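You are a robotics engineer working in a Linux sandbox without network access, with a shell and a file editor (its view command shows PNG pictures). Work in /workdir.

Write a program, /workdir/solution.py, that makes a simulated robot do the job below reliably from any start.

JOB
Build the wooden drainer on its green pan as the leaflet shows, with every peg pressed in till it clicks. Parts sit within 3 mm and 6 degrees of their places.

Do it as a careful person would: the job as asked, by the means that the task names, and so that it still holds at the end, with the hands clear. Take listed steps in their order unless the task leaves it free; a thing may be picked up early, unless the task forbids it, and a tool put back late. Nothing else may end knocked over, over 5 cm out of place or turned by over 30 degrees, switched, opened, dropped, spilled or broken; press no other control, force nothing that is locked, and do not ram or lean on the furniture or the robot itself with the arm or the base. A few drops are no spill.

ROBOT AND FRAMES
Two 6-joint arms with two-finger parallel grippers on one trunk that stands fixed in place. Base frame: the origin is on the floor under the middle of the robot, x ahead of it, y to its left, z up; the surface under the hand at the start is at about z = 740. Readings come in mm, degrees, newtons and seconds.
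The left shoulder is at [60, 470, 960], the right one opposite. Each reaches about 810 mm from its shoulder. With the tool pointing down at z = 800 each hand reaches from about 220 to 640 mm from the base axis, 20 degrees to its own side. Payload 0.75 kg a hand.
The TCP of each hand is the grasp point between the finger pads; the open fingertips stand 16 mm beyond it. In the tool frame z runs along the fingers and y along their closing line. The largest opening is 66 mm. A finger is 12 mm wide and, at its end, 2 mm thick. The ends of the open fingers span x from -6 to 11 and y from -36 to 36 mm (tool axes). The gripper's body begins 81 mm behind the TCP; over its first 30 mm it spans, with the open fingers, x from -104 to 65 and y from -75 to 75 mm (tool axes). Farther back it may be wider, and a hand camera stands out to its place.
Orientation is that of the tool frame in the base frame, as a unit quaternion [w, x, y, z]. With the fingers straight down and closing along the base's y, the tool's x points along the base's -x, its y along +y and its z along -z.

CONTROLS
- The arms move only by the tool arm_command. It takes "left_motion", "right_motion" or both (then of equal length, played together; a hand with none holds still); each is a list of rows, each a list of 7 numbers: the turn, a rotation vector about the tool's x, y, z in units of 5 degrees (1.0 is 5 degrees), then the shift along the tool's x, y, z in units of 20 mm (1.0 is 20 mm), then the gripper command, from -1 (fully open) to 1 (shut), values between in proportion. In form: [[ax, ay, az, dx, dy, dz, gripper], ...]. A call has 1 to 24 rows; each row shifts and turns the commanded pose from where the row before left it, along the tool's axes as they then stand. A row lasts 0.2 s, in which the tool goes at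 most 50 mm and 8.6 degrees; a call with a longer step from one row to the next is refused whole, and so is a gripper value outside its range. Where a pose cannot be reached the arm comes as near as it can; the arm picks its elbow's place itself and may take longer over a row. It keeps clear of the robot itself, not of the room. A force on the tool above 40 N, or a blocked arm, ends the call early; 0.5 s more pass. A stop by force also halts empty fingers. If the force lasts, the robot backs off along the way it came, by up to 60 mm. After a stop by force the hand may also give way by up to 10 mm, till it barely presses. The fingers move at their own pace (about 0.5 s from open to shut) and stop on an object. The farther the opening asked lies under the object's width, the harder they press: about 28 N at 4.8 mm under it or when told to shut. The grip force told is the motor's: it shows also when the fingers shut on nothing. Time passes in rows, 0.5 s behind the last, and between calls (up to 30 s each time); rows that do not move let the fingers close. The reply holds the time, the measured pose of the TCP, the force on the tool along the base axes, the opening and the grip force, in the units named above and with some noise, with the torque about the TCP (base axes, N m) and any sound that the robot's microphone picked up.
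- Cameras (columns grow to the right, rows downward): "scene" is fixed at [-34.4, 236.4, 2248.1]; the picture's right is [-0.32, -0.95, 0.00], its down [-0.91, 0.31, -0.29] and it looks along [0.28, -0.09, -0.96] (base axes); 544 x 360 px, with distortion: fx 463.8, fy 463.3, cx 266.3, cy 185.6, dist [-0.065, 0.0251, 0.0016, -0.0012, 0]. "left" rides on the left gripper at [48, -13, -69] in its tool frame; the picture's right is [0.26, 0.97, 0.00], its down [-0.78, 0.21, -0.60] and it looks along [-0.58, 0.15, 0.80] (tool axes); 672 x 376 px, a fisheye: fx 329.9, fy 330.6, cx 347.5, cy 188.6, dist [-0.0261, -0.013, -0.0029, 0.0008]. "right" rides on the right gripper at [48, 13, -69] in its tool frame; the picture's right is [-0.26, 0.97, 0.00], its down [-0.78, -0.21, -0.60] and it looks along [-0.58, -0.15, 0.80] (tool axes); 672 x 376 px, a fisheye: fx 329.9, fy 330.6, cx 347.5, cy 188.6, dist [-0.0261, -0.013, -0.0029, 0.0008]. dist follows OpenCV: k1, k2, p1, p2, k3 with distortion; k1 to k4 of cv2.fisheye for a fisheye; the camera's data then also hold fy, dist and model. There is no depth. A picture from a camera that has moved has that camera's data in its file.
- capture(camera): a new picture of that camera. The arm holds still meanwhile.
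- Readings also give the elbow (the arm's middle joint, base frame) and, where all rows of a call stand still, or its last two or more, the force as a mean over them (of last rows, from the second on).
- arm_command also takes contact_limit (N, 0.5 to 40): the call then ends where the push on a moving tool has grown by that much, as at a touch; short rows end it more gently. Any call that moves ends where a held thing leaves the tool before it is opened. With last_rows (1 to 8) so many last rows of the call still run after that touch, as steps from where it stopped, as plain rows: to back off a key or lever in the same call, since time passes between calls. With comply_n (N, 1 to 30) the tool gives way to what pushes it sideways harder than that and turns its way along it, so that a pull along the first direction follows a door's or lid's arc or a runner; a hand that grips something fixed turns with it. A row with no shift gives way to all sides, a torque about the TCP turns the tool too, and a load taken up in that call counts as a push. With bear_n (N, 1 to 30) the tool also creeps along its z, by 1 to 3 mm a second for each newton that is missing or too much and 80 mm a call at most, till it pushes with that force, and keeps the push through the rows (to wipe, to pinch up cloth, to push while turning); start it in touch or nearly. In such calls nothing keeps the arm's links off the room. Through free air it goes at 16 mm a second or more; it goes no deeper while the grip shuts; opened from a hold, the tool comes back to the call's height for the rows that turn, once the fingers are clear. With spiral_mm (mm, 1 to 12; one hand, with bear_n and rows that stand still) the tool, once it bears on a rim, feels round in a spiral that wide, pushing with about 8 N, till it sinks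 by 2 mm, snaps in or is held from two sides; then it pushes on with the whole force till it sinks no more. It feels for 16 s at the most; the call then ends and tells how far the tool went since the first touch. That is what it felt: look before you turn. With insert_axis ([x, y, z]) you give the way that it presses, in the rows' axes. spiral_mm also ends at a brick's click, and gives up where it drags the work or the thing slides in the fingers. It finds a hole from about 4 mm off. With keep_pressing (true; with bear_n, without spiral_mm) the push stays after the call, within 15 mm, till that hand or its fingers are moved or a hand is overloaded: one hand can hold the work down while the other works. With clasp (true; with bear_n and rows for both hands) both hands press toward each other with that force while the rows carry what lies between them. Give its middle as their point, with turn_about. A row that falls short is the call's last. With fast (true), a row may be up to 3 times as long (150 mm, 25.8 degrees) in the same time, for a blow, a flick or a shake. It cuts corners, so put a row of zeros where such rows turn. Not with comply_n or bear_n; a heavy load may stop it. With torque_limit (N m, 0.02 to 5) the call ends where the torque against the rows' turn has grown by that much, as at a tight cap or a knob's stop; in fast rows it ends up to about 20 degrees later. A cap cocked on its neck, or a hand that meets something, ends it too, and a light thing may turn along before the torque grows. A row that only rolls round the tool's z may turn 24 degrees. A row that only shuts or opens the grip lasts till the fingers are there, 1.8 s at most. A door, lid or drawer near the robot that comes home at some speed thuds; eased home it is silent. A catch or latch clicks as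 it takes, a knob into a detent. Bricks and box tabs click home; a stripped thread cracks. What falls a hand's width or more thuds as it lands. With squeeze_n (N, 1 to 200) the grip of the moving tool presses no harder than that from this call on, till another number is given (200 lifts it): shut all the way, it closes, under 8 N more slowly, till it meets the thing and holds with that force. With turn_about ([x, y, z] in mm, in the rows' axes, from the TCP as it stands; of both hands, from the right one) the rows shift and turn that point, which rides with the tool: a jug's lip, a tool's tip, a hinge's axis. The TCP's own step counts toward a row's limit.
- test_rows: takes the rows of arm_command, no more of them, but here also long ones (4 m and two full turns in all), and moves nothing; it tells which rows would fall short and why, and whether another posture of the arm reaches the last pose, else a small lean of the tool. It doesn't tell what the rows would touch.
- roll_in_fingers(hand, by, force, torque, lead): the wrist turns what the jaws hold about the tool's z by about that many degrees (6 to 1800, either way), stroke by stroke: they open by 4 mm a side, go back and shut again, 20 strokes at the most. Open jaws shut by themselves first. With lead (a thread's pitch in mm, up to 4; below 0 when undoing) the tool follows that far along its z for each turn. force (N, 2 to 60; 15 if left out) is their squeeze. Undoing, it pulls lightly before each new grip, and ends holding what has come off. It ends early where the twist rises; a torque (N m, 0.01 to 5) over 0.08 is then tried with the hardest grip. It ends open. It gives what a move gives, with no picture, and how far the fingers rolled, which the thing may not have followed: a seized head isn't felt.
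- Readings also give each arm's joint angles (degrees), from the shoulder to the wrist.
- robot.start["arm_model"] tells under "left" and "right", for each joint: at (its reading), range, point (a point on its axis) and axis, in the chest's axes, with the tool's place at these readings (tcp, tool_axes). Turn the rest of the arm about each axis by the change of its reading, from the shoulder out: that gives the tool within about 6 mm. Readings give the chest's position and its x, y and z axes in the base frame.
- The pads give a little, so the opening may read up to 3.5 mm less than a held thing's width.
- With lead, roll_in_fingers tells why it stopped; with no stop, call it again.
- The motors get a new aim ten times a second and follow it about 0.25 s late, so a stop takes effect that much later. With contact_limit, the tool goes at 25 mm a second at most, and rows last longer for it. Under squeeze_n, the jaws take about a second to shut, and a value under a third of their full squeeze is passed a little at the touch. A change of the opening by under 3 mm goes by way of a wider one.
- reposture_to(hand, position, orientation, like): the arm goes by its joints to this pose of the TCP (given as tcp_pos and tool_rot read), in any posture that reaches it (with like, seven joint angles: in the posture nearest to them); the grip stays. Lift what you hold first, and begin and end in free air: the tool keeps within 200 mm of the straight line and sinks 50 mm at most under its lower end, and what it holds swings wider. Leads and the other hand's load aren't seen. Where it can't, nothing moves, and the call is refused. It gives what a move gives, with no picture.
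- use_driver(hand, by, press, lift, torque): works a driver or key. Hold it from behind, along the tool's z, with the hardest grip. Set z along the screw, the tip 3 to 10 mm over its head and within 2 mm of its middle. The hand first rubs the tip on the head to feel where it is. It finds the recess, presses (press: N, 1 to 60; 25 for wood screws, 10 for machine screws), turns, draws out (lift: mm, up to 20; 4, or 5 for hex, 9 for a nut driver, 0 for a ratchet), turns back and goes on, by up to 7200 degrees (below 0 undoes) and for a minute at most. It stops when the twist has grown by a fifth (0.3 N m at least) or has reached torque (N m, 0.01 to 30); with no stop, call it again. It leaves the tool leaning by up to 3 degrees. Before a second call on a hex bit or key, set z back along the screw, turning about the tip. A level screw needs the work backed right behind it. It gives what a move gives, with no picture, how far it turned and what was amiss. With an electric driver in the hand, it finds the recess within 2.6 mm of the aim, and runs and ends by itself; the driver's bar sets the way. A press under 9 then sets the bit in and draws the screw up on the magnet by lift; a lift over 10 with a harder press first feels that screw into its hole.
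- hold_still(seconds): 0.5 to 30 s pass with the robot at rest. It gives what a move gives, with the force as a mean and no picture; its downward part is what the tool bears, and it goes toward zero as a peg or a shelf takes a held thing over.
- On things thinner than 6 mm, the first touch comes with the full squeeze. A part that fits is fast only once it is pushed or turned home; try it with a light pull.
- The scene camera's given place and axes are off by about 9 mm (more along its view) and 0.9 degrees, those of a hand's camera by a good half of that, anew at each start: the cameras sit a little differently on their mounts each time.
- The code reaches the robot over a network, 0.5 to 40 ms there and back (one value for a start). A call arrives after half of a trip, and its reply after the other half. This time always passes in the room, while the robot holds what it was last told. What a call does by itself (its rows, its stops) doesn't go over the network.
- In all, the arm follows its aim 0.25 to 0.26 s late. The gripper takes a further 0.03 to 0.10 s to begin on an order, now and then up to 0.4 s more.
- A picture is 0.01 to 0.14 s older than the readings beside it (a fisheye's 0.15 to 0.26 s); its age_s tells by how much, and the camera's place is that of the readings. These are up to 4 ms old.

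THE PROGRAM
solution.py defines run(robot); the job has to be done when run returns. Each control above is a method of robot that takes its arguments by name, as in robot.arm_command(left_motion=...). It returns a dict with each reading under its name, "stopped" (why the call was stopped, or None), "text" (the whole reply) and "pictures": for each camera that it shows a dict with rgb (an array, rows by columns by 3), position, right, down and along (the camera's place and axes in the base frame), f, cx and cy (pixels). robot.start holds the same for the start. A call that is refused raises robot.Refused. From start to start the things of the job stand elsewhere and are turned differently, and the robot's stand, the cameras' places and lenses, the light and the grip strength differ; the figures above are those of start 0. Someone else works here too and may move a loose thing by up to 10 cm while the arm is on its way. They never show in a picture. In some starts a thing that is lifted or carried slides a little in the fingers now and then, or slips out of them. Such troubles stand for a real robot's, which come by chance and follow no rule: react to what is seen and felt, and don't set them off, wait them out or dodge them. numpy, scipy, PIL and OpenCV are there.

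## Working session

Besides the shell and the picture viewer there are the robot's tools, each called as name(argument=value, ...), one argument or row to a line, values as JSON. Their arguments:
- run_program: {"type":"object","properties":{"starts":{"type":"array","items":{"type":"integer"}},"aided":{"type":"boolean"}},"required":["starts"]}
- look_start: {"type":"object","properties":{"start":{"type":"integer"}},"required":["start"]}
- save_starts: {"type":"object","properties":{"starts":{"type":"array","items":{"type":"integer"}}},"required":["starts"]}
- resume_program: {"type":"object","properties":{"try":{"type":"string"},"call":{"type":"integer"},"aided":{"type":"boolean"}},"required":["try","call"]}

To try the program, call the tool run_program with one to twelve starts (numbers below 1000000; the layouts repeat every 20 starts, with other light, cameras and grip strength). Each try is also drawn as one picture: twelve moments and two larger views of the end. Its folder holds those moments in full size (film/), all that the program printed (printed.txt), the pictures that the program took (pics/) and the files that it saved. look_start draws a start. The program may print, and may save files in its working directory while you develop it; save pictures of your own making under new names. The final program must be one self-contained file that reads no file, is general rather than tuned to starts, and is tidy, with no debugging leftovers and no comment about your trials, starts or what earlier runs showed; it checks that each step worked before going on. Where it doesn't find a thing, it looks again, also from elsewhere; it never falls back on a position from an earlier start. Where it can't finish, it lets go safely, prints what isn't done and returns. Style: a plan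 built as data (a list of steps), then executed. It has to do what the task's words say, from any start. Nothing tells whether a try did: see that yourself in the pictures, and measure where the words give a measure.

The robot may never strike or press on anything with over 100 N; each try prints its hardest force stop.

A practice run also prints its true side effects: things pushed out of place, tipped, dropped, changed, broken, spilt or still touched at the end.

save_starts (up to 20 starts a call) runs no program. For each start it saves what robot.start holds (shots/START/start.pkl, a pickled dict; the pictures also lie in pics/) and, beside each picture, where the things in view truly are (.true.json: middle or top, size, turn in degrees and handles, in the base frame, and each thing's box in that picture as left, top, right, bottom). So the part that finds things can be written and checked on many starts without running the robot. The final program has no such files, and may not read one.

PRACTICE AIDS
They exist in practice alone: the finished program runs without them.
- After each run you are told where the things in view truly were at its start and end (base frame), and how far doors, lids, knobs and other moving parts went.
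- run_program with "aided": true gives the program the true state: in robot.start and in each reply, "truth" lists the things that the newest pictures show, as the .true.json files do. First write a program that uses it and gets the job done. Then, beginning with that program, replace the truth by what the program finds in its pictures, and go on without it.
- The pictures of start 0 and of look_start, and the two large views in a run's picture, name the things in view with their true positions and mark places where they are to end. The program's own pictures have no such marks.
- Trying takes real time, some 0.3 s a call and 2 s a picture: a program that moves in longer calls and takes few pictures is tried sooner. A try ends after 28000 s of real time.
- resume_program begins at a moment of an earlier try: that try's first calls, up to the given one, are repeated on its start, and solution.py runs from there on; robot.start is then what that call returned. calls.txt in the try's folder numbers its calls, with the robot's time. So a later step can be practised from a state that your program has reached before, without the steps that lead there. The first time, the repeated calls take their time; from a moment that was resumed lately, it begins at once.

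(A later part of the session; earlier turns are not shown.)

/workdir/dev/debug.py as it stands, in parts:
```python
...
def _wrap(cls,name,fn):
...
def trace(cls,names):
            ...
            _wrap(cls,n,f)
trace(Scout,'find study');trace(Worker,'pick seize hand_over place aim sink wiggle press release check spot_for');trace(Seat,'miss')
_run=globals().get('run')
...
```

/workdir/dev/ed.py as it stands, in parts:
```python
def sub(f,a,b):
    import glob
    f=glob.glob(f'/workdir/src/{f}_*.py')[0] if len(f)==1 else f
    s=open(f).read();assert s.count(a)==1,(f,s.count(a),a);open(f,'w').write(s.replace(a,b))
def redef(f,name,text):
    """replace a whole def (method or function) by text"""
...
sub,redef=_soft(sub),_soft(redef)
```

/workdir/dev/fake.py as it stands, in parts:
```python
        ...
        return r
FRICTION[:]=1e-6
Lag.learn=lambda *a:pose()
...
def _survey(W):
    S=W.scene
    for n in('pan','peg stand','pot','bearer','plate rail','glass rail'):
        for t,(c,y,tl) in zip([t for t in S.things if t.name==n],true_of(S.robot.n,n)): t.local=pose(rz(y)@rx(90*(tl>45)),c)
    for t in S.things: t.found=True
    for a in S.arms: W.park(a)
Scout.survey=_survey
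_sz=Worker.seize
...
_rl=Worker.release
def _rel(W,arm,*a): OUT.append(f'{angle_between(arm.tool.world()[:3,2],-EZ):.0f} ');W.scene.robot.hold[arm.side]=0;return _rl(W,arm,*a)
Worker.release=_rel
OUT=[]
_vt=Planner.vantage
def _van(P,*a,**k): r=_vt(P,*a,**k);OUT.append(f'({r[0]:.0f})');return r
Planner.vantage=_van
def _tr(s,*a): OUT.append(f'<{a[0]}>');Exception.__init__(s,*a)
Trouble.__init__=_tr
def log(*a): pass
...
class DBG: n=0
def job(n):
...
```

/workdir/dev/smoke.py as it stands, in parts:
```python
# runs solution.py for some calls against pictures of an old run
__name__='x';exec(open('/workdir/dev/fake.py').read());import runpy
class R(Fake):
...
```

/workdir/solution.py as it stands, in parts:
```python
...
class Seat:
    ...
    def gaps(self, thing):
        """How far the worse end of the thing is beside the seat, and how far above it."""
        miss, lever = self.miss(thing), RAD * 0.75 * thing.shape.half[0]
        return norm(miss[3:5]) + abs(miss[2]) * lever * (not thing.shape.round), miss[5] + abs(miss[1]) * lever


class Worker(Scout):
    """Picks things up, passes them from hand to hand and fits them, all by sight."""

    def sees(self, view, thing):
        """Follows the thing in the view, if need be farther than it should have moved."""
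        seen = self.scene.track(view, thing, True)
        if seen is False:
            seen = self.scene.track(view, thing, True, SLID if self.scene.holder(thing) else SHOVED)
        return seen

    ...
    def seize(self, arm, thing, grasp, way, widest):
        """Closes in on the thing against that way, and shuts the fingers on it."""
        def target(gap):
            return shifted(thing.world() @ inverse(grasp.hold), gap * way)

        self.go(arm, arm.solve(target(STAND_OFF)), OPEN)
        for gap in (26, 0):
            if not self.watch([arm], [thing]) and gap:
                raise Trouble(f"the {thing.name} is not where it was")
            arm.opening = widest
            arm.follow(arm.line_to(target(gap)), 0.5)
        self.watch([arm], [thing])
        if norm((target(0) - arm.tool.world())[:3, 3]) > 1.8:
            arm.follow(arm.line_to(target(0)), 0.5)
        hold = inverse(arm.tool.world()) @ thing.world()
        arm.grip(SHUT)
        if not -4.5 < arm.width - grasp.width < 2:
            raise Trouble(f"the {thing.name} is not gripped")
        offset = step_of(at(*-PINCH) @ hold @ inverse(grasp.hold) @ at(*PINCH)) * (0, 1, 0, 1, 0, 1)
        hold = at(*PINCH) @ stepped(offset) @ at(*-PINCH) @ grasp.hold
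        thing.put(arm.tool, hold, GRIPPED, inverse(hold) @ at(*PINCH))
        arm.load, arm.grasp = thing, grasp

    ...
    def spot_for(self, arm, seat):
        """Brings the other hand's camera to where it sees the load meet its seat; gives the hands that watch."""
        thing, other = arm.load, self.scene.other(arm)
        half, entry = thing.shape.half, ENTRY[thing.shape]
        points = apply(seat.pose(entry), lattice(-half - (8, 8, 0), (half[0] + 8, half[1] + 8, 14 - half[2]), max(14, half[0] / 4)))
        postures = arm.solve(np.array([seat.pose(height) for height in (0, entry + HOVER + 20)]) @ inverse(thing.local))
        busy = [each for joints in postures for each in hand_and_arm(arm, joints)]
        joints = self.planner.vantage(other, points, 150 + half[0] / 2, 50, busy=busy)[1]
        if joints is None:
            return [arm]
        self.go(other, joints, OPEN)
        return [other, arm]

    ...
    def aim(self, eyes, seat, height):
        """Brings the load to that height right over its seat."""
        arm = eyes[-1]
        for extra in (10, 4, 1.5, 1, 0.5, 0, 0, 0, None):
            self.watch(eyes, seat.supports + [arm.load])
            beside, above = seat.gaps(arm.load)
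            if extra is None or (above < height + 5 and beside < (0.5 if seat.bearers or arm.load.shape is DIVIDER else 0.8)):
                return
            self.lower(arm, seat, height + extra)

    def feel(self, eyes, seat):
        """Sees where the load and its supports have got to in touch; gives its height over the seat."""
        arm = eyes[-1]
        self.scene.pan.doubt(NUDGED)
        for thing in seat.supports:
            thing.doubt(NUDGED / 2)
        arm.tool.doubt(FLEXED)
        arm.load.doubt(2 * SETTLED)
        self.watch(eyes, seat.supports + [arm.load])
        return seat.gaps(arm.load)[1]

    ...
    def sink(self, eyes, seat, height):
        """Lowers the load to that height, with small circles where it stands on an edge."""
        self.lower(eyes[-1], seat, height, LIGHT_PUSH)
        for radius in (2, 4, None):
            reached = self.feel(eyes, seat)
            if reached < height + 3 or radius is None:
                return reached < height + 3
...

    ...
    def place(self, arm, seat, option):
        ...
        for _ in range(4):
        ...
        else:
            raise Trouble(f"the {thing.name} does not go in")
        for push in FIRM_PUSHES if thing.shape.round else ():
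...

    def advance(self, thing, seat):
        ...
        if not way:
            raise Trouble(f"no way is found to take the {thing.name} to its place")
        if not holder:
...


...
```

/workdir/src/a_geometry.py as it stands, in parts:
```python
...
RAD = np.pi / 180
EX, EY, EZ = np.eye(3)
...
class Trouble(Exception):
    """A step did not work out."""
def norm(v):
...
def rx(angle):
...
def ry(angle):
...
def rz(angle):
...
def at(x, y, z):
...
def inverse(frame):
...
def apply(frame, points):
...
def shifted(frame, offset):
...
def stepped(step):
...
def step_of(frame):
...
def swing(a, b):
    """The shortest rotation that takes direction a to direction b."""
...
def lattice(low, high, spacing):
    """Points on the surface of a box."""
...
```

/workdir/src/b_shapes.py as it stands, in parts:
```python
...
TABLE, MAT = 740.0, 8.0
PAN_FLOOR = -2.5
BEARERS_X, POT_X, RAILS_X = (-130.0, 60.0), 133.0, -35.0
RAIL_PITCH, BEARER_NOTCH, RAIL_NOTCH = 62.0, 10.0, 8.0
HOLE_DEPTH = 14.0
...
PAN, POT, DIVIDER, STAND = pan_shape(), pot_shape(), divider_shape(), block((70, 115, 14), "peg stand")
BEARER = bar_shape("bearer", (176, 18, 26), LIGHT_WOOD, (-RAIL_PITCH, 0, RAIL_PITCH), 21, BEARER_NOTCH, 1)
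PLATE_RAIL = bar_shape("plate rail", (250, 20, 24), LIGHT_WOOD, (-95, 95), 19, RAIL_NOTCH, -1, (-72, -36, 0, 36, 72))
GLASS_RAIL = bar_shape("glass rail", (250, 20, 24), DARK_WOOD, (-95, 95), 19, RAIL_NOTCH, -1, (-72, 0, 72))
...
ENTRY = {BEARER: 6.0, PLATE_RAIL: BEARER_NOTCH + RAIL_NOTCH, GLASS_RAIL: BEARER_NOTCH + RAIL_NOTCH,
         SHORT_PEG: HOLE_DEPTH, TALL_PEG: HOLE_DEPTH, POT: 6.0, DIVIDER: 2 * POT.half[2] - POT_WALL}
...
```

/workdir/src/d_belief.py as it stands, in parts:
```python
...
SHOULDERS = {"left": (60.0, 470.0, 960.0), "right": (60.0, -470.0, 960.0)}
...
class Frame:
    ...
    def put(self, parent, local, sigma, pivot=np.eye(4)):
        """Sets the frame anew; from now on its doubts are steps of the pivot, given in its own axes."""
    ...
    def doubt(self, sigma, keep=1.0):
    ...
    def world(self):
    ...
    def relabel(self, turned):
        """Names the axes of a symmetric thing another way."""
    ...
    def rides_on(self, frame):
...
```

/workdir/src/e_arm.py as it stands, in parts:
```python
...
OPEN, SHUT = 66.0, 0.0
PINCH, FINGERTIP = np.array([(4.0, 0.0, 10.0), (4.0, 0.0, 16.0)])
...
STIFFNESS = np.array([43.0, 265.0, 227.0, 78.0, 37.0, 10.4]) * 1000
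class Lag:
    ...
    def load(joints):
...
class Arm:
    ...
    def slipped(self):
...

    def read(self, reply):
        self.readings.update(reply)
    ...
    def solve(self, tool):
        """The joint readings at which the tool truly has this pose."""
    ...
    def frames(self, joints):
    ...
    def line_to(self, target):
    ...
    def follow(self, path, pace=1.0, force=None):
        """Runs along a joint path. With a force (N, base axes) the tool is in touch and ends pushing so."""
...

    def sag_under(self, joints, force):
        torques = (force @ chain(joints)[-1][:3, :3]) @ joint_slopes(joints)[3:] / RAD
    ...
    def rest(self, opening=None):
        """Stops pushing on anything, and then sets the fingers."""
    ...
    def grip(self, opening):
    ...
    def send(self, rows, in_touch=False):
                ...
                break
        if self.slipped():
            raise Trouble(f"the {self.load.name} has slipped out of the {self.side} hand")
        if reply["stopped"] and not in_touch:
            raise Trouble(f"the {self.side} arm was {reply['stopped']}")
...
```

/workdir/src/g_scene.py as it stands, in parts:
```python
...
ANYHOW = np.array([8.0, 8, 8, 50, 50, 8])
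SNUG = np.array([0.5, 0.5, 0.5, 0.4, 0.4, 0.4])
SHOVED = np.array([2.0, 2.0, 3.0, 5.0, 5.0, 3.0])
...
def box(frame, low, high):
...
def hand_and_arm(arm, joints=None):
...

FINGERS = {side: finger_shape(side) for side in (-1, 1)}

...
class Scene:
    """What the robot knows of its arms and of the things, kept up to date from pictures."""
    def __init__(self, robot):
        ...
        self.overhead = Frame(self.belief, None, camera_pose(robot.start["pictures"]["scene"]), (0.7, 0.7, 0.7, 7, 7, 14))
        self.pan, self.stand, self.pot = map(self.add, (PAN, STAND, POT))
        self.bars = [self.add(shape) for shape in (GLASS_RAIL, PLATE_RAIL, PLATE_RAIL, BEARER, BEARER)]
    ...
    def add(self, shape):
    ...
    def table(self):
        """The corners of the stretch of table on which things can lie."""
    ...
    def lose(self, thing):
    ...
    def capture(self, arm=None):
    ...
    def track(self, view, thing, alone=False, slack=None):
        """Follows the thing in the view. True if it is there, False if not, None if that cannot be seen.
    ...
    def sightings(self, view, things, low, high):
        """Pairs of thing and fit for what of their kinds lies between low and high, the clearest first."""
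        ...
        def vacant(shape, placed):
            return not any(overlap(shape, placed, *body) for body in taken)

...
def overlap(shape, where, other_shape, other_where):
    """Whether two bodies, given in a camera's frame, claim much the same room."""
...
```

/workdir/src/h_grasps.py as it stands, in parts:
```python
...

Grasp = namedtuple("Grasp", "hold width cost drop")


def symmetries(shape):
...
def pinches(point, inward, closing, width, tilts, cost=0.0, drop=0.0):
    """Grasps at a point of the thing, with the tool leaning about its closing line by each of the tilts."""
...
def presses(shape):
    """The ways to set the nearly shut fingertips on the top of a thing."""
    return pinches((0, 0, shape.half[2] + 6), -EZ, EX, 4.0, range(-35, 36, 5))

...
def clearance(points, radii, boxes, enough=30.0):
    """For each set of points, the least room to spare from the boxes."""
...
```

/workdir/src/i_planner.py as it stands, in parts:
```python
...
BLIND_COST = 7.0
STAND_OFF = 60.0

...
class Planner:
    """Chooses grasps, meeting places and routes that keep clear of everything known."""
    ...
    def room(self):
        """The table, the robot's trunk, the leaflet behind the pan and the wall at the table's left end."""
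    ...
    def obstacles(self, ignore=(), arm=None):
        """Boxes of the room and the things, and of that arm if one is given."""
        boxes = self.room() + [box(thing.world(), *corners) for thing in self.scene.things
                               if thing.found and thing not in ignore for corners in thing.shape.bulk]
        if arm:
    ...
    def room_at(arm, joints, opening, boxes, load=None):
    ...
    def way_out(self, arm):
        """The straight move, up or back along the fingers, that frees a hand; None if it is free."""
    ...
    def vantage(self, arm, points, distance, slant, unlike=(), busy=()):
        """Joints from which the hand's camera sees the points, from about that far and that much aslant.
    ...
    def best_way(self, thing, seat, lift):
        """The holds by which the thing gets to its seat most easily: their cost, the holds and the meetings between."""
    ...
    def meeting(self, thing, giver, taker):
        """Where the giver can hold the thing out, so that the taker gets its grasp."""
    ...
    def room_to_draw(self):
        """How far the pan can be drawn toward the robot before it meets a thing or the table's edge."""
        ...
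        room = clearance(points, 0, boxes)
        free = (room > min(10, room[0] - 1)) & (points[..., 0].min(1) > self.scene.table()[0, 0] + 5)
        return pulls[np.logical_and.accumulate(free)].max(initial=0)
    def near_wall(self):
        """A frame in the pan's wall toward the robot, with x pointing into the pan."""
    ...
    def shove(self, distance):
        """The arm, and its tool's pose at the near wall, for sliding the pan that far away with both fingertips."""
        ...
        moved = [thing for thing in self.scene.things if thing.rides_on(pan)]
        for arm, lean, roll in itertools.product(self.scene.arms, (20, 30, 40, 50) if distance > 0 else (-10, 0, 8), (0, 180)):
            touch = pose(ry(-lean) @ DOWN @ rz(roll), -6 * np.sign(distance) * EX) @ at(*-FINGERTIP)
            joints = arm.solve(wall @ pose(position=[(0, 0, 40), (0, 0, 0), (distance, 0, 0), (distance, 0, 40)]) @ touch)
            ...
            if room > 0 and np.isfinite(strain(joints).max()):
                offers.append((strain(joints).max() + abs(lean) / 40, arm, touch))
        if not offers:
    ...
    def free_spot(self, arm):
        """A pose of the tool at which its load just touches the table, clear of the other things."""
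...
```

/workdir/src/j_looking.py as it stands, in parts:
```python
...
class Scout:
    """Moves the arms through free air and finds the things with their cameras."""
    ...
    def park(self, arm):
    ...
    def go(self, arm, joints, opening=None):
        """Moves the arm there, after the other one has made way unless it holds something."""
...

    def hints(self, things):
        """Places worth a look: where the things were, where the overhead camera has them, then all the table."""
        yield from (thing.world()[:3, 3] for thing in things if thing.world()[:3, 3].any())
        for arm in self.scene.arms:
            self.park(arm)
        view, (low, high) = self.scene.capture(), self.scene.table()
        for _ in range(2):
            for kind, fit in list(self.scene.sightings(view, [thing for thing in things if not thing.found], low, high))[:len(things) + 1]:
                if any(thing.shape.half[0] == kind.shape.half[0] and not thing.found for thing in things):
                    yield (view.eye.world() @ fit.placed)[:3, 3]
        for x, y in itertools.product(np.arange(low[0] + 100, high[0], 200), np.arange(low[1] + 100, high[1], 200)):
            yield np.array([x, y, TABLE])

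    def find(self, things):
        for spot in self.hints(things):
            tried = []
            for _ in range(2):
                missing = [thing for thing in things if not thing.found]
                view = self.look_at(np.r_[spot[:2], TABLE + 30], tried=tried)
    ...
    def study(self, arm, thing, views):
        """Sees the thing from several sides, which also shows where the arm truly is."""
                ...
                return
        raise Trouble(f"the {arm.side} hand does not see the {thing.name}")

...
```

```bash
cd /workdir && cat > /tmp/e2.py <<'E'
exec(open('/workdir/dev/ed.py').read())
redef('i','room','')
sub('i','self.room() + [box(thing.world(), *corners) for thing in self.scene.things\n                               if','self.scene.room + [box(thing.world(), *corners) for thing in self.scene.things\n                                   if')
sub('g','''        self.pan, self.stand, self.pot = map''','''        self.room, self.table = [TABLE_BOX, TRUNK_BOX], np.array([(220, -600), (800, 400)])
        self.pan, self.stand, self.pot = map''')
sub('g','''FINGERS = {side''','''TABLE_BOX = box(at(0, 0, TABLE), (0, -1000, -100), (1200, 1000, 0))
TRUNK_BOX = box(pose(), (-300, -300, 0), (60, 300, 1600))
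FINGERS = {side''')
redef('g','table','''
    def furnish(self):
        """From the stand and the pan follow the table's corners, the leaflet behind the pan and the wall on the left."""
        (x, y), middle = self.stand.local[:2, 3], self.pan.local[1, 3]
        self.table = np.array([(x - 135, y - 340), (x + 330, y + 1030)])
        self.room = [TABLE_BOX, TRUNK_BOX, box(pose(ry(30), (x + 230, middle, TABLE)), (0, -260, 0), (150, 260, 305)),
                     box(at(x, y + 1037, TABLE), (-800, 0, 0), (800, 300, 1000))]

    def on_table(self, point):
        return clearance(np.array([(*point[:2], TABLE + 80)]), 0, self.room) > 15
''')
sub('g','''            return not any(overlap(shape, placed, *body) for body in taken)''','''            return self.on_table(camera[:3] @ placed[:, 3]) and not any(overlap(shape, placed, *body) for body in taken)''')
for f in 'ij':
    import glob
    f=glob.glob(f'/workdir/src/{f}_*')[0];s=open(f).read().replace('scene.table()','scene.table');open(f,'w').write(s)
redef('j','hints','''
    def hints(self, things):
        """Places worth a look: where the things were, where the overhead camera has them, then all the table."""
        def known():
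            return [thing.world()[:3, 3] for thing in things if thing.world()[:3, 3].any()]

        yield from known()
        for arm in self.scene.arms:
            self.park(arm)
        view, (low, high) = self.scene.capture(), self.scene.table
        for _ in range(2):
            for kind, fit in list(self.scene.sightings(view, [thing for thing in things if not thing.found], low, high))[:len(things) + 1]:
                if any(thing.shape.half[0] == kind.shape.half[0] and not thing.found for thing in things):
                    yield (view.eye.world() @ fit.placed)[:3, 3]
        middle = np.mean(known() or [self.scene.stand.local[:3, 3]], 0)
        spots = itertools.product(np.arange(low[0] + 100, high[0], 200), np.arange(low[1] + 100, high[1], 200), [TABLE])
        yield from sorted(map(np.array, spots), key=lambda spot: norm(spot - middle))
''')
redef('j','survey','''
    def locate(self, thing, arms):
        """Finds the stand or the pan, and has each of the hands take its bearings from it."""
        self.find([thing])
        for arm in arms:
            self.study(arm, thing, 2 + (arm is self.scene.left))
''')
sub('j','''    def find(self, things):
        for spot in self.hints(things):''','''    def find(self, things):
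        things = [thing for thing in things if not thing.found]
        if not things:
            return
        for spot in self.hints(things):''')
sub('j','''        raise Trouble(f"the {arm.side} hand does not see the {thing.name}")''','''        self.scene.lose(thing)
        raise Trouble(f"the {arm.side} hand does not see the {thing.name}")''')
E
python /tmp/e2.py
cat > src/k_handling.py <<'E'
# ---------------------------------------------------------------- handling

# How far a thing may move in the fingers (tool axes), a hand under load, and a thing on its support.
GRIPPED = np.array([1.0, 3.0, 1.0, 1.5, 0.6, 2.0])
SETTLED = np.array([0.15, 0.5, 0.15, 0.2, 0.1, 0.3])
SLID = np.array([2.0, 12.0, 2.0, 5.0, 0.6, 7.0])
FLEXED = np.array([0.15, 0.15, 0.15, 0.4, 0.4, 0.4])
NUDGED = np.array([0.05, 0.05, 0.4, 1.0, 1.0, 0.1])
HOVER = 24.0
LIGHT_PUSH, FIRM_PUSHES, FINGERTIP_PUSH = 3.0, (9.0, 14.0, 18.0), 24.0
STAGES = {BEARER: (0,), PLATE_RAIL: (12, 2), GLASS_RAIL: (12, 2), SHORT_PEG: (8,), TALL_PEG: (8,), POT: (0,), DIVIDER: (77, 62, 30, 5)}


class Seat:
    """The place of a part, given by the seats of the parts that carry it."""

    def __init__(self, name, shape, parent=None, local=np.eye(4), bearers=()):
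        self.name, self.shape, self.parent, self.local, self.bearers = name, shape, parent, local, bearers
        self.thing, self.filled, self.clicked = None, False, False

    @property
    def supports(self):
        return [seat.thing for seat in self.bearers or [self.parent]]

    def pose(self, height=0.0):
        where = self.parent.thing.world() @ self.local
        if self.bearers:
            near, far = (apply(bearer.world(), (self.local[1, 3], 0, 7)) for bearer in self.supports)
            where = pose(swing(where[:3, 0], far - near) @ where[:3, :3], (near + far) / 2)
        return where @ at(0, 0, height)

    def miss(self):
        """The step from the seat to its thing, taken at the underside."""
        foot = at(0, 0, -self.shape.half[2])
        return step_of(inverse(self.pose() @ foot) @ self.thing.world() @ foot)

    def gaps(self):
        """How far the worse end of the thing is beside the seat, and how far above it."""
        miss, lever = self.miss(), RAD * 0.75 * self.shape.half[0]
        return norm(miss[3:5]) + abs(miss[2]) * lever * (not self.shape.round), miss[5] + abs(miss[1]) * lever

    def holds(self, height=2.8):
        """Whether the thing stands in the seat, at most that far above it."""
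        beside, above = self.gaps()
        return beside < 2.8 and above < height and norm(self.miss()[:2]) < 5


class Worker(Scout):
    """Picks things up, passes them from hand to hand and fits them, all by sight."""

    def watch(self, arms, things):
        """Follows the things, after what they stand on, in a picture of each hand.

        Like Scene.track, it tells whether the last one is there.
        """
        scene = self.scene
        grounds = [ground for ground in (scene.pan, scene.stand) if any(thing.rides_on(ground) for thing in things)]
        answers = {thing: set() for thing in grounds + things}
        for arm in filter(None, map(scene.holder, things)):
            arm.check_load()
            arm.load.doubt(SETTLED)
        for arm in arms:
            view = scene.capture(arm)
            for thing, seen in answers.items():
                slack = 6 * NUDGED if thing in grounds else SLID if scene.holder(thing) else SHOVED
                seen.add(scene.track(view, thing, thing not in grounds, slack))
                if thing in grounds and seen == {False}:
                    break
        for ground in grounds:
            if answers[ground] - {None} == {False}:
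                scene.lose(ground)
                raise Trouble(f"the {ground.name} is not where it was")
        return max(answers[things[-1]] - {None}, default=None)

    def close_in(self, arm, thing, grasp, way, opening):
        """Brings the fingers round the thing, coming against that way."""
        def target(gap):
            return shifted(thing.world() @ inverse(grasp.hold), gap * way)

        self.go(arm, arm.solve(target(STAND_OFF)), OPEN)
        for gap in (26, 0):
            seen = self.watch([arm], [thing])
            if seen is False or (gap and not seen):
                if not self.scene.holder(thing):
                    self.scene.lose(thing)
                raise Trouble(f"the {thing.name} is not where it was")
            arm.opening = opening
            arm.follow(arm.line_to(target(gap)), 0.5)
        self.watch([arm], [thing])
        if norm((target(0) - arm.tool.world())[:3, 3]) > 1.8:
            arm.follow(arm.line_to(target(0)), 0.5)

    def seize(self, arm, thing, grasp, way, opening):
        self.close_in(arm, thing, grasp, way, opening)
        hold = inverse(arm.tool.world()) @ thing.world()
        arm.grip(SHUT)
        if not max(0.2 * grasp.width, grasp.width - 4.5) < arm.width < grasp.width + 2:
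            thing.doubt(SLID / 2 if self.scene.holder(thing) else SHOVED)
            raise Trouble(f"the {thing.name} is not gripped")
        offset = step_of(at(*-PINCH) @ hold @ inverse(grasp.hold) @ at(*PINCH)) * (0, 1, 0, 1, 0, 1)
        hold = at(*PINCH) @ stepped(offset) @ at(*-PINCH) @ grasp.hold
        thing.put(arm.tool, hold, GRIPPED, inverse(hold) @ at(*PINCH))
        arm.load, arm.grasp, arm.gripped = thing, grasp, arm.width

    def pick(self, thing, option):
        arm, grasp = option.arm, option.grasp
        thing.relabel(option.turned)
        thing.haunts = [(thing.parent, thing.local)] if thing.parent else []
        boxes = self.planner.obstacles([thing])
        openings = np.minimum(OPEN, grasp.width + np.array([24, 18, 13, 9, 6]))
        widest = next((opening for opening in openings if self.planner.room_at(arm, option.joints, opening, boxes) > 2), openings[-1])
        self.seize(arm, thing, grasp, EZ, widest)
        arm.shift(35 * EZ)
        self.watch([arm], [thing])

    def hand_over(self, giver, meeting):
        thing, taker = giver.load, self.scene.other(giver)
        self.go(giver, meeting.giver_joints)
        thing.doubt(GRIPPED)
        self.watch([giver], [thing])
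        giver.tool.doubt(2 * FLEXED)
        thing.relabel(meeting.turned)
        way = -(thing.world() @ inverse(meeting.grasp.hold))[:3, 2]
        self.seize(taker, thing, meeting.grasp, way, min(OPEN, meeting.grasp.width + 14))
        giver.load = None
        giver.grip(min(OPEN, giver.grasp.width + 12))
        giver.shift(-STAND_OFF * giver.tool.world()[:3, 2], 0.4)
        self.watch([giver, taker], [thing])

    def spot_for(self, arm, seat):
        """Brings the other hand's camera to where it sees the load meet its seat; gives the hands that watch."""
        thing, other = arm.load, self.scene.other(arm)
        half, entry = thing.shape.half, ENTRY[thing.shape]
        points = apply(seat.pose(entry), lattice(-half - (8, 8, 0), (half[0] + 8, half[1] + 8, 14 - half[2]), max(14, half[0] / 4)))
        postures = arm.solve(np.array([seat.pose(height) for height in (0, entry + HOVER + 20)]) @ inverse(thing.local))
        busy = [each for joints in postures for each in hand_and_arm(arm, joints)]
        joints = self.planner.vantage(other, points, 150 + half[0] / 2, 50, busy=busy)[1]
        if joints is None:
            return [arm]
        self.go(other, joints, OPEN)
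        return [other, arm]

    @staticmethod
    def lower(arm, seat, height, push=None):
        arm.follow(arm.line_to(seat.pose(height) @ inverse(arm.load.local)), 0.25, None if push is None else -push * EZ)

    def aim(self, eyes, seat, height):
        """Brings the load to that height right over its seat."""
        arm, leeway = eyes[-1], 0.5 if seat.bearers or seat.shape is DIVIDER else 0.8
        for tries, extra in enumerate((10, 4, 1.5, 1, 0.5, 0, 0, 0, None)):
            if self.watch(eyes, seat.supports + [arm.load]) is False:
                raise Trouble(f"the {arm.load.name} is not seen in the hand")
            beside, above = seat.gaps()
            if extra is None or (above < height + 5 and beside < leeway + 0.06 * tries):
                return
            self.lower(arm, seat, height + extra)

    def feel(self, eyes, seat):
        """Sees where the load and its supports have got to in touch; gives its height over the seat."""
        arm = eyes[-1]
        self.scene.pan.doubt(NUDGED)
        for thing in seat.supports:
            thing.doubt(NUDGED / 2)
        arm.tool.doubt(FLEXED)
        arm.load.doubt(2 * SETTLED)
        self.watch(eyes, seat.supports + [arm.load])
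        return seat.gaps()[1]

    @staticmethod
    def wiggle(arm, seat, height, radius):
        angles = np.linspace(0, 720, 49)
        ring = rz(angles)[:, :, 0] * radius * np.sin(angles * RAD / 4)[:, None]
        arm.follow(arm.solve(shifted(seat.pose(height) @ inverse(arm.load.local), ring)), radius / 70, -LIGHT_PUSH * EZ)

    def sink(self, eyes, seat, height):
        """Lowers the load to that height, with small circles where it stands on an edge."""
        self.lower(eyes[-1], seat, height, LIGHT_PUSH)
        for radius in (2, 4, None):
            reached = 0.0 if eyes[-1].heard_click() else self.feel(eyes, seat)
            if reached < height + 3 or radius is None:
                return reached < height + 3
            self.wiggle(eyes[-1], seat, max(height, reached - 4), radius)

    @staticmethod
    def release(arm, parent=None):
        thing, arm.load = arm.load, None
        thing.put(parent, inverse(parent.world()) @ thing.world() if parent else thing.world(), np.ones(6))
        arm.rest(min(OPEN, arm.grasp.width + 10))
        arm.shift(30 * EZ)
        arm.grip(OPEN)

    def place(self, arm, seat, option):
        thing, entry = arm.load, ENTRY[arm.load.shape]
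        thing.relabel(inverse(option.turned))
        thing.haunts = [(seat.parent.thing, seat.local)]
        self.go(arm, arm.solve(seat.pose(entry + HOVER) @ inverse(thing.local)))
        thing.doubt(GRIPPED / 2)
        eyes, arm.heard = self.spot_for(arm, seat), ""
        for _ in range(3):
            self.aim(eyes, seat, entry + 2.5)
            if all(self.sink(eyes, seat, max(height, arm.grasp.drop)) for height in STAGES[thing.shape]):
                break
            self.lower(arm, seat, entry + 12)
        else:
            raise Trouble(f"the {thing.name} does not go in")
        if thing.shape.round:
            self.push_home(eyes, seat)
        self.release(arm, seat.parent.thing)
        thing.local = thing.local @ at(0, 0, -arm.grasp.drop)
        self.check(seat, eyes)
        self.park(self.scene.other(arm))

    def push_home(self, eyes, seat):
        """Presses the peg in till it clicks. One that has lain on the table and stays silent is upside down."""
        arm, peg = eyes[-1], seat.thing
        for push in FIRM_PUSHES:
            if not arm.heard_click():
                self.lower(arm, seat, 0, push)
            if not arm.heard_click():
                self.feel(eyes, seat)
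        seat.clicked = arm.heard_click()
        if peg.maybe_reversed and not seat.clicked:
            peg.maybe_reversed = False
            peg.relabel(pose(rx(180)))
            raise Trouble(f"the {peg.name} does not click this way up")

    def press(self, seat):
        """Presses the thing down into its seat with the fingertips."""
        thing = seat.thing
        options = [option for arm in self.scene.arms for option in self.planner.options(thing, thing.world(), arm, presses(thing.shape), 35, True)]
        if not options:
            raise Trouble(f"no hand gets at the top of the {thing.name}")
        _, arm, grasp, turned, _ = min(options, key=lambda option: option.cost)
        grasp, arm.heard = grasp._replace(hold=grasp.hold @ inverse(turned)), ""
        self.close_in(arm, thing, grasp, EZ, grasp.width)
        force = FINGERTIP_PUSH if thing.shape.round else FIRM_PUSHES[0]
        arm.follow(arm.line_to(shifted(arm.tool.world(), -(seat.gaps()[1] + PRESS_GAP) * EZ)), 0.1, -force * EZ)
        seat.clicked |= arm.heard_click()
        arm.rest()
        arm.shift(30 * EZ)
        arm.grip(OPEN)
        thing.put(seat.parent.thing, seat.local, SHOVED / 3)
        self.check(seat, [arm])

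    def check(self, seat, eyes):
        """Sees whether the thing sits in its seat, if need be from elsewhere; a peg must have clicked."""
        thing, tried = seat.thing, []
        if seat.clicked:
            thing.put(seat.parent.thing, seat.local, SNUG)
        seen = self.watch(eyes, seat.supports + [thing]) or seat.clicked
        for _ in range(3):
            if not seen:
                arm = self.face(thing.world()[:3, 3], 200, tried=tried, slant=30)
                seen = arm and self.watch([arm], seat.supports + [thing])
        if not seen:
            self.scene.lose(thing)
        seat.filled = seat.clicked if thing.shape.round else seen and seat.holds()

    def set_down(self, arm):
        thing, tool = arm.load, self.planner.free_spot(arm)
        self.go(arm, arm.solve(shifted(tool, STAND_OFF * EZ)))
        arm.follow(arm.line_to(tool), 0.25, np.zeros(3))
        self.release(arm)
        self.scene.lose(thing)

    def slide_pan(self, distance):
        """Slides the pan away from the robot, or toward it, by its near wall; gives how far it went."""
        pan, (arm, touch) = self.scene.pan, self.planner.shove(distance)
        self.go(arm, arm.solve(self.planner.near_wall() @ at(0, 0, STAND_OFF) @ touch), OPEN)
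        for height in (18, 0):
            if not self.watch([arm], [pan]):
                raise Trouble("the pan's wall is not seen")
            arm.follow(arm.line_to(self.planner.near_wall() @ at(0, 0, height) @ touch), 0.3)
        wall = self.planner.near_wall()
        arm.follow(arm.line_to(wall @ at(distance, 0, 0) @ touch), 0.12, np.zeros(3))
        pan.local = shifted(pan.local, distance * wall[:3, 0])
        pan.doubt(8 * NUDGED)
        arm.rest()
        arm.shift(40 * EZ - 4 * np.sign(distance) * wall[:3, 0])
        self.study(arm, pan, 2)
        return (inverse(wall) @ self.planner.near_wall())[0, 3]
E
cat > src/l_plan.py <<'E'
# ---------------------------------------------------------------- the job

Step = namedtuple("Step", "title action arguments", defaults=((),))
ATTEMPTS = 9
EASY_REACH = 610.0


class Builder(Worker):
    """Carries out the steps of the plan, and takes each up again after a trouble."""

    def __init__(self, robot):
        scene = Scene(robot)
        super().__init__(scene, Planner(scene))
        self.drawn = 0.0

    def draw_pan(self):
        """Draws the pan nearer, as far as there is room, till its back rail's place is within easy reach."""
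        pulls = np.arange(0, self.planner.room_to_draw() + 1, 5)
        back = max(apply(self.scene.pan.world(), [(RAILS_X, y, 0) for y in (-RAIL_PITCH, RAIL_PITCH)]), key=lambda point: point[0])
        places = back - np.outer(pulls, self.planner.near_wall()[:3, 0])
        reach = np.min([norm((places - shoulder)[:, :2]) for shoulder in SHOULDERS.values()], 0)
        pull = pulls[reach > EASY_REACH].max(initial=0)
        if pull > 25:
            self.drawn -= self.slide_pan(-pull)

    def restore_pan(self):
        if self.drawn > 25:
            self.drawn -= self.slide_pan(self.drawn)
        if self.drawn > 25:
            raise Trouble("the pan is not back in its place")

    def choose(self, seat, seats):
        """Of the loose parts that suit the seat, the one that is easiest to get there or lies in the pan's way."""
        loose = [thing for thing in self.scene.things if thing.shape is seat.shape and all(other.thing is not thing for other in seats)]
        if seat.shape.round or len(loose) == 1:
            return loose[0]

        def cost(thing):
            way = self.planner.best_way(thing, seat.pose(), ENTRY[thing.shape] + HOVER)
            return way.cost + norm((thing.world() - self.planner.near_wall())[:3, 3]) / 50 if way else np.inf

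        return min(loose, key=cost)

    def fit(self, seat, seats):
        seat.thing = seat.thing or self.choose(seat, seats)
        for _ in range(8):
            if not seat.filled:
                self.advance(seat)
        if not seat.filled:
            raise Trouble(f"the {seat.name} does not sit in its place")

    def advance(self, seat):
        """Takes the next action that brings the seat's thing into it."""
        thing, holder = seat.thing, self.scene.holder(seat.thing)
        for each in (self.scene.pan, self.scene.stand, thing):
            self.find([each])
        if not holder and (seat.clicked or (seat.holds() and not thing.shape.round)):
            self.check(seat, [])
        elif not holder and seat.holds(ENTRY[thing.shape] - 4) and thing.shape in PRESSED and not thing.maybe_reversed:
            self.press(seat)
        else:
            self.carry(thing, holder, seat)

    def carry(self, thing, holder, seat):
        way = self.planner.best_way(thing, seat.pose(), ENTRY[thing.shape] + HOVER)
        if not way:
            raise Trouble(f"no way is found to take the {thing.name} to its place")
        if not holder:
            self.pick(thing, way.start)
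        elif way.meetings:
            self.hand_over(holder, way.meetings[0])
        else:
            self.place(holder, seat, way.place)

    def review(self, seats):
        """Looks over the drainer from two sides, and fits again what is not in its seat."""
        tried, answers = [], {seat: set() for seat in seats}
        for seat in seats:
            seat.thing.doubt(SNUG)
        for arm in self.scene.arms:
            view = self.look_at(self.scene.pan.world()[:3, 3] + 50 * EZ, 280, [arm], tried)
            if view and self.scene.track(view, self.scene.pan, slack=6 * NUDGED):
                for seat, seen in answers.items():
                    seen.add(self.scene.track(view, seat.thing, True, SHOVED))
        for seat, seen in answers.items():
            if not seat.clicked and (seen - {None} == {False} or not seat.holds()):
                self.check(seat, [])
                self.fit(seat, seats)

    def clear_hands(self):
        for arm in self.scene.arms:
            if arm.load:
                self.set_down(arm)
        for arm in self.scene.arms:
            self.park(arm)

    def recover(self):
        """Notes what has slipped out and draws the hands back; puts down a load that keeps giving trouble."""
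        for arm in self.scene.arms:
            if arm.slipped():
                thing, arm.load = arm.load, None
                thing.put(None, thing.world(), ANYHOW)
                self.scene.lose(thing)
        for arm in sorted(self.scene.arms, key=lambda arm: arm.load is not None):
            arm.rest(None if arm.load else min(OPEN, max(arm.opening, arm.width + 10 * (arm.opening < arm.width + 1))))
            path = self.planner.way_out(arm)
            if path is not None:
                arm.follow(path, 0.25)
            if arm.load and self.planner.setbacks == ATTEMPTS - 3:
                self.set_down(arm)

    def carry_out(self, step):
        """Tells whether the step got done."""
        for self.planner.setbacks in range(ATTEMPTS):
            try:
                if self.planner.setbacks:
                    self.recover()
                step.action(*step.arguments)
                return True
            except (Trouble, self.scene.robot.Refused, np.linalg.LinAlgError) as trouble:
                print(f"{step.title}: {trouble}")
        return False


def leaflet_seats(pan):
    """The seats of all parts, in the leaflet's order."""
    base = Seat("pan", PAN)
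    base.thing = pan
    bearers = [Seat(f"bearer {k}", BEARER, base, pose(rz(90), (x, 0, PAN_FLOOR + BEARER.half[2]))) for k, x in enumerate(BEARERS_X, 1)]
    glass, middle, front = (Seat(name, shape, base, at(RAILS_X, y, RAILS_Z), bearers) for name, shape, y in (
        ("glass rail", GLASS_RAIL, RAIL_PITCH), ("middle rail", PLATE_RAIL, 0), ("front rail", PLATE_RAIL, -RAIL_PITCH)))
    pegs = [Seat(f"peg {k} of the {rail.name}", shape, rail, at(x, 0, rail.shape.half[2] - HOLE_DEPTH + shape.half[2]))
            for rail, shape in ((glass, TALL_PEG), (middle, SHORT_PEG), (front, SHORT_PEG)) for k, x in enumerate(rail.shape.holes, 1)]
    pot = Seat("pot", POT, base, pose(rz(90), (POT_X, 0, PAN_FLOOR + POT.half[2])))
    return bearers + [middle, glass, front] + pegs + [pot, Seat("divider", DIVIDER, pot, pose(rz(90), (0, 0, DIVIDER_Z)))]


def make_plan(builder):
    scene = builder.scene
    seats = leaflet_seats(scene.pan)
    plan = [Step("find the peg stand", builder.locate, (scene.stand, [scene.right])),
            Step("find the pan", builder.find, ([scene.pan],)),
            Step("mark out the table", scene.furnish),
            Step("measure the pan", builder.locate, (scene.pan, scene.arms)),
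            Step("find the pot", builder.find, ([scene.pot],)),
            Step("find the bearers and rails", builder.find, (scene.bars,))]
    for seat in seats:
        if seat.shape in (BEARER, PLATE_RAIL, GLASS_RAIL):
            plan.append(Step(f"have the pan within reach for the {seat.name}", builder.draw_pan))
        plan.append(Step(f"fit the {seat.name}", builder.fit, (seat, seats)))
    return plan + [Step("have the pan in its place", builder.restore_pan), Step("check the drainer", builder.review, (seats,))]


def run(robot):
    builder = Builder(robot)
    plan = make_plan(builder)
    while plan and builder.carry_out(plan[0]):
        plan.pop(0)
    closing = [Step("free the hands", builder.recover)] * bool(plan) + [Step("move the hands clear", builder.clear_hands)]
    plan += [step for step in closing if not builder.carry_out(step)]
    print("Not done: " + "; ".join(step.title for step in plan) if plan else "The drainer is built.")
E
cat > /tmp/e3.py <<'E'
exec(open('/workdir/dev/ed.py').read())
sub('b','BEARERS_X, POT_X, RAILS_X = (-130.0, 60.0), 133.0, -35.0','BEARERS_X, POT_X, RAILS_X = (-130.0, 60.0), 133.0, -35.0\nRAILS_Z, DIVIDER_Z = 17.0, 11.5')
sub('h','''    return pinches((0, 0, shape.half[2] + 6), -EZ''','''    return pinches((0, 0, shape.half[2] + PRESS_GAP + (FINGERTIP - PINCH)[2]), -EZ''')
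sub('h','''to set the nearly shut fingertips on the top''','''to hold the nearly shut fingertips just over the top''')
sub('h','''"hold width cost drop")
''','''"hold width cost drop")
PRESSED, PRESS_GAP = (SHORT_PEG, TALL_PEG, DIVIDER), 3.0
''')
sub('e','''        if self.slipped():
            raise Trouble(f"the {self.load.name} has slipped out of the {self.side} hand")
''','''        self.check_load()
''')
sub('e','''    def read(self, reply):''','''    def check_load(self):
        if self.slipped():
            raise Trouble(f"the {self.load.name} has slipped out of the {self.side} hand")

    def heard_click(self):
        return any(sound in self.heard for sound in ("snap", "click"))

    def read(self, reply):''')
sub('e','''    def sag_under(''','''    def shift(self, offset, pace=0.3):
        self.follow(self.line_to(shifted(self.tool.world(), offset)), pace)

    def sag_under(''')
redef('j','look_at','''
    def face(self, point, distance, arms=None, tried=None, slant=0):
        """Turns the hand that has it easiest to the point, along another ray than the tried ones; gives its arm."""
        tried = [] if tried is None else tried
        points = point + np.vstack([rz(np.arange(0, 360, 30))[:, :, 0] * distance * share for share in (0.09, 0.24, 0.4)])
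        offers = [(*self.planner.vantage(arm, points, distance, slant, tried), arm) for arm in arms or self.scene.arms]
        _, joints, ray, arm = min(offers, key=lambda offer: offer[0])
        if joints is None:
            return None
        tried.append(ray)
        self.go(arm, joints, None if arm.load else OPEN)
        return arm

    def look_at(self, point, distance=290, arms=None, tried=None):
        arm = self.face(point, distance, arms, tried)
        return arm and self.scene.capture(arm)
''')
sub('/workdir/dev/fake.py','''Scout.survey=_survey''','''def _find(W,things):
    if not W.scene.stand.found: _survey(W)
Scout.find=_find;Scout.study=lambda *a:0
_sl=Worker.slide_pan
def _slide(W,d): OUT.append(f'slide{d:.0f} ');return _sl(W,d)
Worker.slide_pan=_slide''')
sub('/workdir/dev/fake.py','return _rl(W,arm,*a)','return _rl(arm,*a)')
sub('/workdir/dev/fake.py',"OUT.append(f'({r[0]:.0f})');","OUT.append(f'({r[0]:.0f})'*int(r[0]>4.5));")
sub('/workdir/dev/debug.py',"trace(Scout,'find study');trace(Worker,'pick seize hand_over place aim sink wiggle press release check spot_for');trace(Seat,'miss')","""trace(Scout,'find study');trace(Worker,'pick seize hand_over place aim sink wiggle press release check spot_for slide_pan set_down push_home');trace(Builder,'recover')
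def _gaps(old,s):
    if DBG.gap!=(DBG.n,s): DBG.gap=(DBG.n,s);log('miss ->',s.miss())
    return old(s)
DBG.gap=None;_wrap(Seat,'gaps',_gaps)
def _co(old,s,step):
    if 'within' not in step.title: log('STEP',step.title.replace('fit the ','').replace(' of the','').replace(' rail',''))
    return old(s,step)
_wrap(Builder,'carry_out',_co)
def _grip(old,a,o):
    r=old(a,o)
    if o==0: log('   width',a.width,r[a.side+'_grip_force'])
    return r
_wrap(Arm,'grip',_grip)""")
E
python /tmp/e3.py; export OMP_NUM_THREADS=1 OPENBLAS_NUM_THREADS=1; timeout 570 python dev/fake.py 4 2 7 13 17 12
```

```text
4 cpu5 t70 c50 room6 l15 <no way is found to take the bearer to its place><no way is found to take the bearer to its place><no way is found to take the bearer to its place><no way is found to take the bearer to its place><no way is found to take the bearer to its place><no way is found to take the bearer to its place><no way is found to take the bearer to its place><no way is found to take the bearer to its place><no way is found to take the bearer to its place>
2 cpu8 t75 c55 room5 slide-40 l16 <no way is found to take the bearer to its place><no way is found to take the bearer to its place><no way is found to take the bearer to its place><no way is found to take the bearer to its place><no way is found to take the bearer to its place><no way is found to take the bearer to its place><no way is found to take the bearer to its place><no way is found to take the bearer to its place><no way is found to take the bearer to its place>
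7 cpu14 t392 c273 room0 slide-110 l0 lr1 l1 l7 l1 rlrl4 r29 rTraceback (most recent call last):
  File "/workdir/src/i_planner.py", line 56, in detours
    random = self.dice()
             ^^^^
NameError: name 'self' is not defined

13 cpu7 t96 c75 room4 l1 l8 <no way is found to take the bearer to its place><no way is found to take the bearer to its place><no way is found to take the bearer to its place><no way is found to take the bearer to its place><no way is found to take the bearer to its place><no way is found to take the bearer to its place><no way is found to take the bearer to its place><no way is found to take the bearer to its place><no way is found to take the bearer to its place>
17 cpu8 t134 c100 room4 slide-75 l1 lr16 <no way is found to take the bearer to its place><no way is found to take the bearer to its place><no way is found to take the bearer to its place><no way is found to take the bearer to its place><no way is found to take the bearer to its place><no way is found to take the bearer to its place><no way is found to take the bearer to its place><no way is found to take the bearer to its place><no way is found to take the bearer to its place>
12 cpu10 t110 c82 room1 slide-60 l1 l23 <no way is found to take the bearer to its place><no way is found to take the bearer to its place><no way is found to take the bearer to its place><no way is found to take the bearer to its place><no way is found to take the bearer to its place><no way is found to take the bearer to its place><no way is found to take the bearer to its place><no way is found to take the bearer to its place><no way is found to take the bearer to its place>
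```

```bash
cd /workdir && cat > /tmp/e3.py <<'E'
exec(open('/workdir/dev/ed.py').read())
sub('i','''    @staticmethod
    def detours(arm, ends):''','''    def detours(self, arm, ends):''')
sub('/workdir/dev/fake.py','FRICTION[:]=1e-6','FRICTION[:]=1e-6;STIFFNESS[:]=1e12')
sub('/workdir/dev/fake.py',"OUT.append(f'<{a[0]}>');","OUT.append(f'<{a[0]}>' if f'<{a[0]}>' not in OUT else '!');")
E
python /tmp/e3.py; export OMP_NUM_THREADS=1 OPENBLAS_NUM_THREADS=1; timeout 575 python dev/fake.py 4 2 7 13 17 12 15 16 14 9
```

```text
4 cpu3 t70 c50 room6 l16 slide-80 <no hand gets at the pan's wall>slide-80 !slide-80 !slide-80 !slide-80 !slide-80 !slide-80 !slide-80 !slide-80 !
2 cpu41 t1372 c962 room0 slide-40 l16 l0 l0 l0 l8 r10 r30 rlrl0 r20 rlrl5 rlrl0 rlrl5 rlrl5 r30 r35 rlrl15 rlrl5 rlrl5 rl8 rl16 slide40 
7 cpu29 t925 c676 room0 slide-110 l0 lr0 l0 l8 l0 rlrl5 r35 r20 rlrl0 r30 r20 r15 r5 r25 r20 r10 r5 r0 r0 r24 slide110 
13 cpu43 t1228 c874 room-0 l0 l8 l0 l8 l0 rlrl0 rlrl10 rlrl20 l25 l40 <the right arm finds no free way>rlrl0 rlrl0 r35 l30 rlrl0 rlrl0 r30 r25 r16 <the left arm finds no free way>r24 
17 cpu30 t1267 c897 room0 slide-75 l0 lr16 l0 l16 l0 rlrl5 rlrl15 r40 rlrl0 rlrl0 rlrl0 r35 r25 rlrl0 rlrl0 r30 r25 r15 r8 r16 slide75 
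12 cpu34 t919 c663 room1 slide-60 l0 l24 l0 l16 l0 rlrl10 r40 r25 rlrl0 <the right arm finds no free way>r35 r25 r20 r10 r35 r25 r20 r10 r5 r0 r0 slide60 
15 cpu29 t902 c668 room0 slide-40 l0 slide-40 l24 l0 l8 l0 rlrl5 r35 r20 rlrl0 r25 r20 r15 r5 r25 r20 r10 r5 r0 r16 r0 slide80 
16 cpu28 t1534 c1062 room0 l0 slide-30 l8 l0 l16 l0 rlrl5 rlrl15 rlrl25 l30 rlrl5 rlrl0 rlrl5 rlrl10 rlrl0 rlrl0 rlrl0 rlrl0 r30 r24 r40 slide30 
14 cpu31 t976 c686 room0 slide-70 l0 lr8 l0 l8 l0 rlrl5 r40 r25 rlrl0 r30 r25 r20 r10 r30 r20 r15 r5 r0 r16 r24 slide70 
9 cpu31 t870 c653 room0 slide-60 l0 l24 l0 l16 l8 rlrl5 r35 r20 rlrl0 r30 r25 r15 r10 r30 r20 r15 r5 r0 r0 r0 slide60 
```

```bash
cd /workdir && cat > /tmp/e3.py <<'E'
exec(open('/workdir/dev/ed.py').read())
sub('i','(20, 30, 40, 50) if distance > 0 else (-10, 0, 8), (0, 180)','(20, 30, 40, 50) if distance > 0 else (0, 10, 20, 30), (0, 180)')
sub('i','-6 * np.sign(distance) * EX)','-WALL_GAP * np.sign(distance) * EX)')
sub('i','STAND_OFF = 60.0','STAND_OFF, WALL_GAP = 60.0, 14.0')
sub('i','abs(lean) / 40','lean / 25')
sub('k','''        pan, (arm, touch) = self.scene.pan, self.planner.shove(distance)
''','''        stroke = distance + WALL_GAP / 2 * np.sign(distance)
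        pan, (arm, touch) = self.scene.pan, self.planner.shove(stroke)
''')
sub('k','wall @ at(distance, 0, 0)','wall @ at(stroke, 0, 0)')
E
python /tmp/e3.py; cat > /tmp/t.py <<'E'
__name__='x';exec(open('/workdir/dev/fake.py').read())
_r=Planner.route
def r(P,arm,goal,op):
    try: return _r(P,arm,goal,op)
    except Trouble:
        import traceback
        o=P.scene.other(arm);bx=P.obstacles([arm.load],o);print([f.name for f in traceback.extract_stack()[-4:-1]],arm.joints.round(),goal.round(),P.room_at(arm,np.array([arm.joints,goal]),op,bx,arm.load),arm.frames(goal)[-1][:3,2:].T.round(1).tolist(),o.tool.world()[:3,2:].T.round(1).tolist());raise
Planner.route=r
for n in(12,13): job(n)
print(job(4))
E
export OMP_NUM_THREADS=1 OPENBLAS_NUM_THREADS=1; python /tmp/t.py
```

```text
4 cpu28 t892 c639 room-0 l16 slide-80 lr16 l16 l24 l8 rlrl20 r35 r20 r35 r25 r20 r15 r5 r25 r20 r10 r5 r0 r16 r24 slide80 
```

```bash
cd /workdir && sed -i 's/.tolist());raise/.tolist(),file=sys.stderr);raise/; /job(4)/d' /tmp/t.py; export OMP_NUM_THREADS=1 OPENBLAS_NUM_THREADS=1; python /tmp/t.py
```

```text
['carry', 'place', 'park'] [  75.   56.   69.  -96.   48. -132.] [  0. -41. 128.   0.  92.   0.] [25.39 30.  ] [[-0.0, 0.0, -1.0], [210.0, -470.0, 1040.0]] [[0.0, 0.0, -1.0], [478.0, 126.6, 874.6]]
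['carry', 'place', 'park'] [ 72.  42.  84. -75.  36.  51.] [  0. -41. 128.   0.  92.   0.] [27.47 30.  ] [[-0.0, 0.0, -1.0], [210.0, -470.0, 1040.0]] [[0.3, 0.6, -0.8], [487.1, 180.0, 874.9]]
['carry', 'place', 'park'] [-72.  40.  92.  68.  48. -77.] [  0. -41. 128.   0.  92.   0.] [26.43 30.  ] [[-0.0, 0.0, -1.0], [210.0, 470.0, 1040.0]] [[0.3, 0.0, -1.0], [471.7, -21.8, 856.2]]
```

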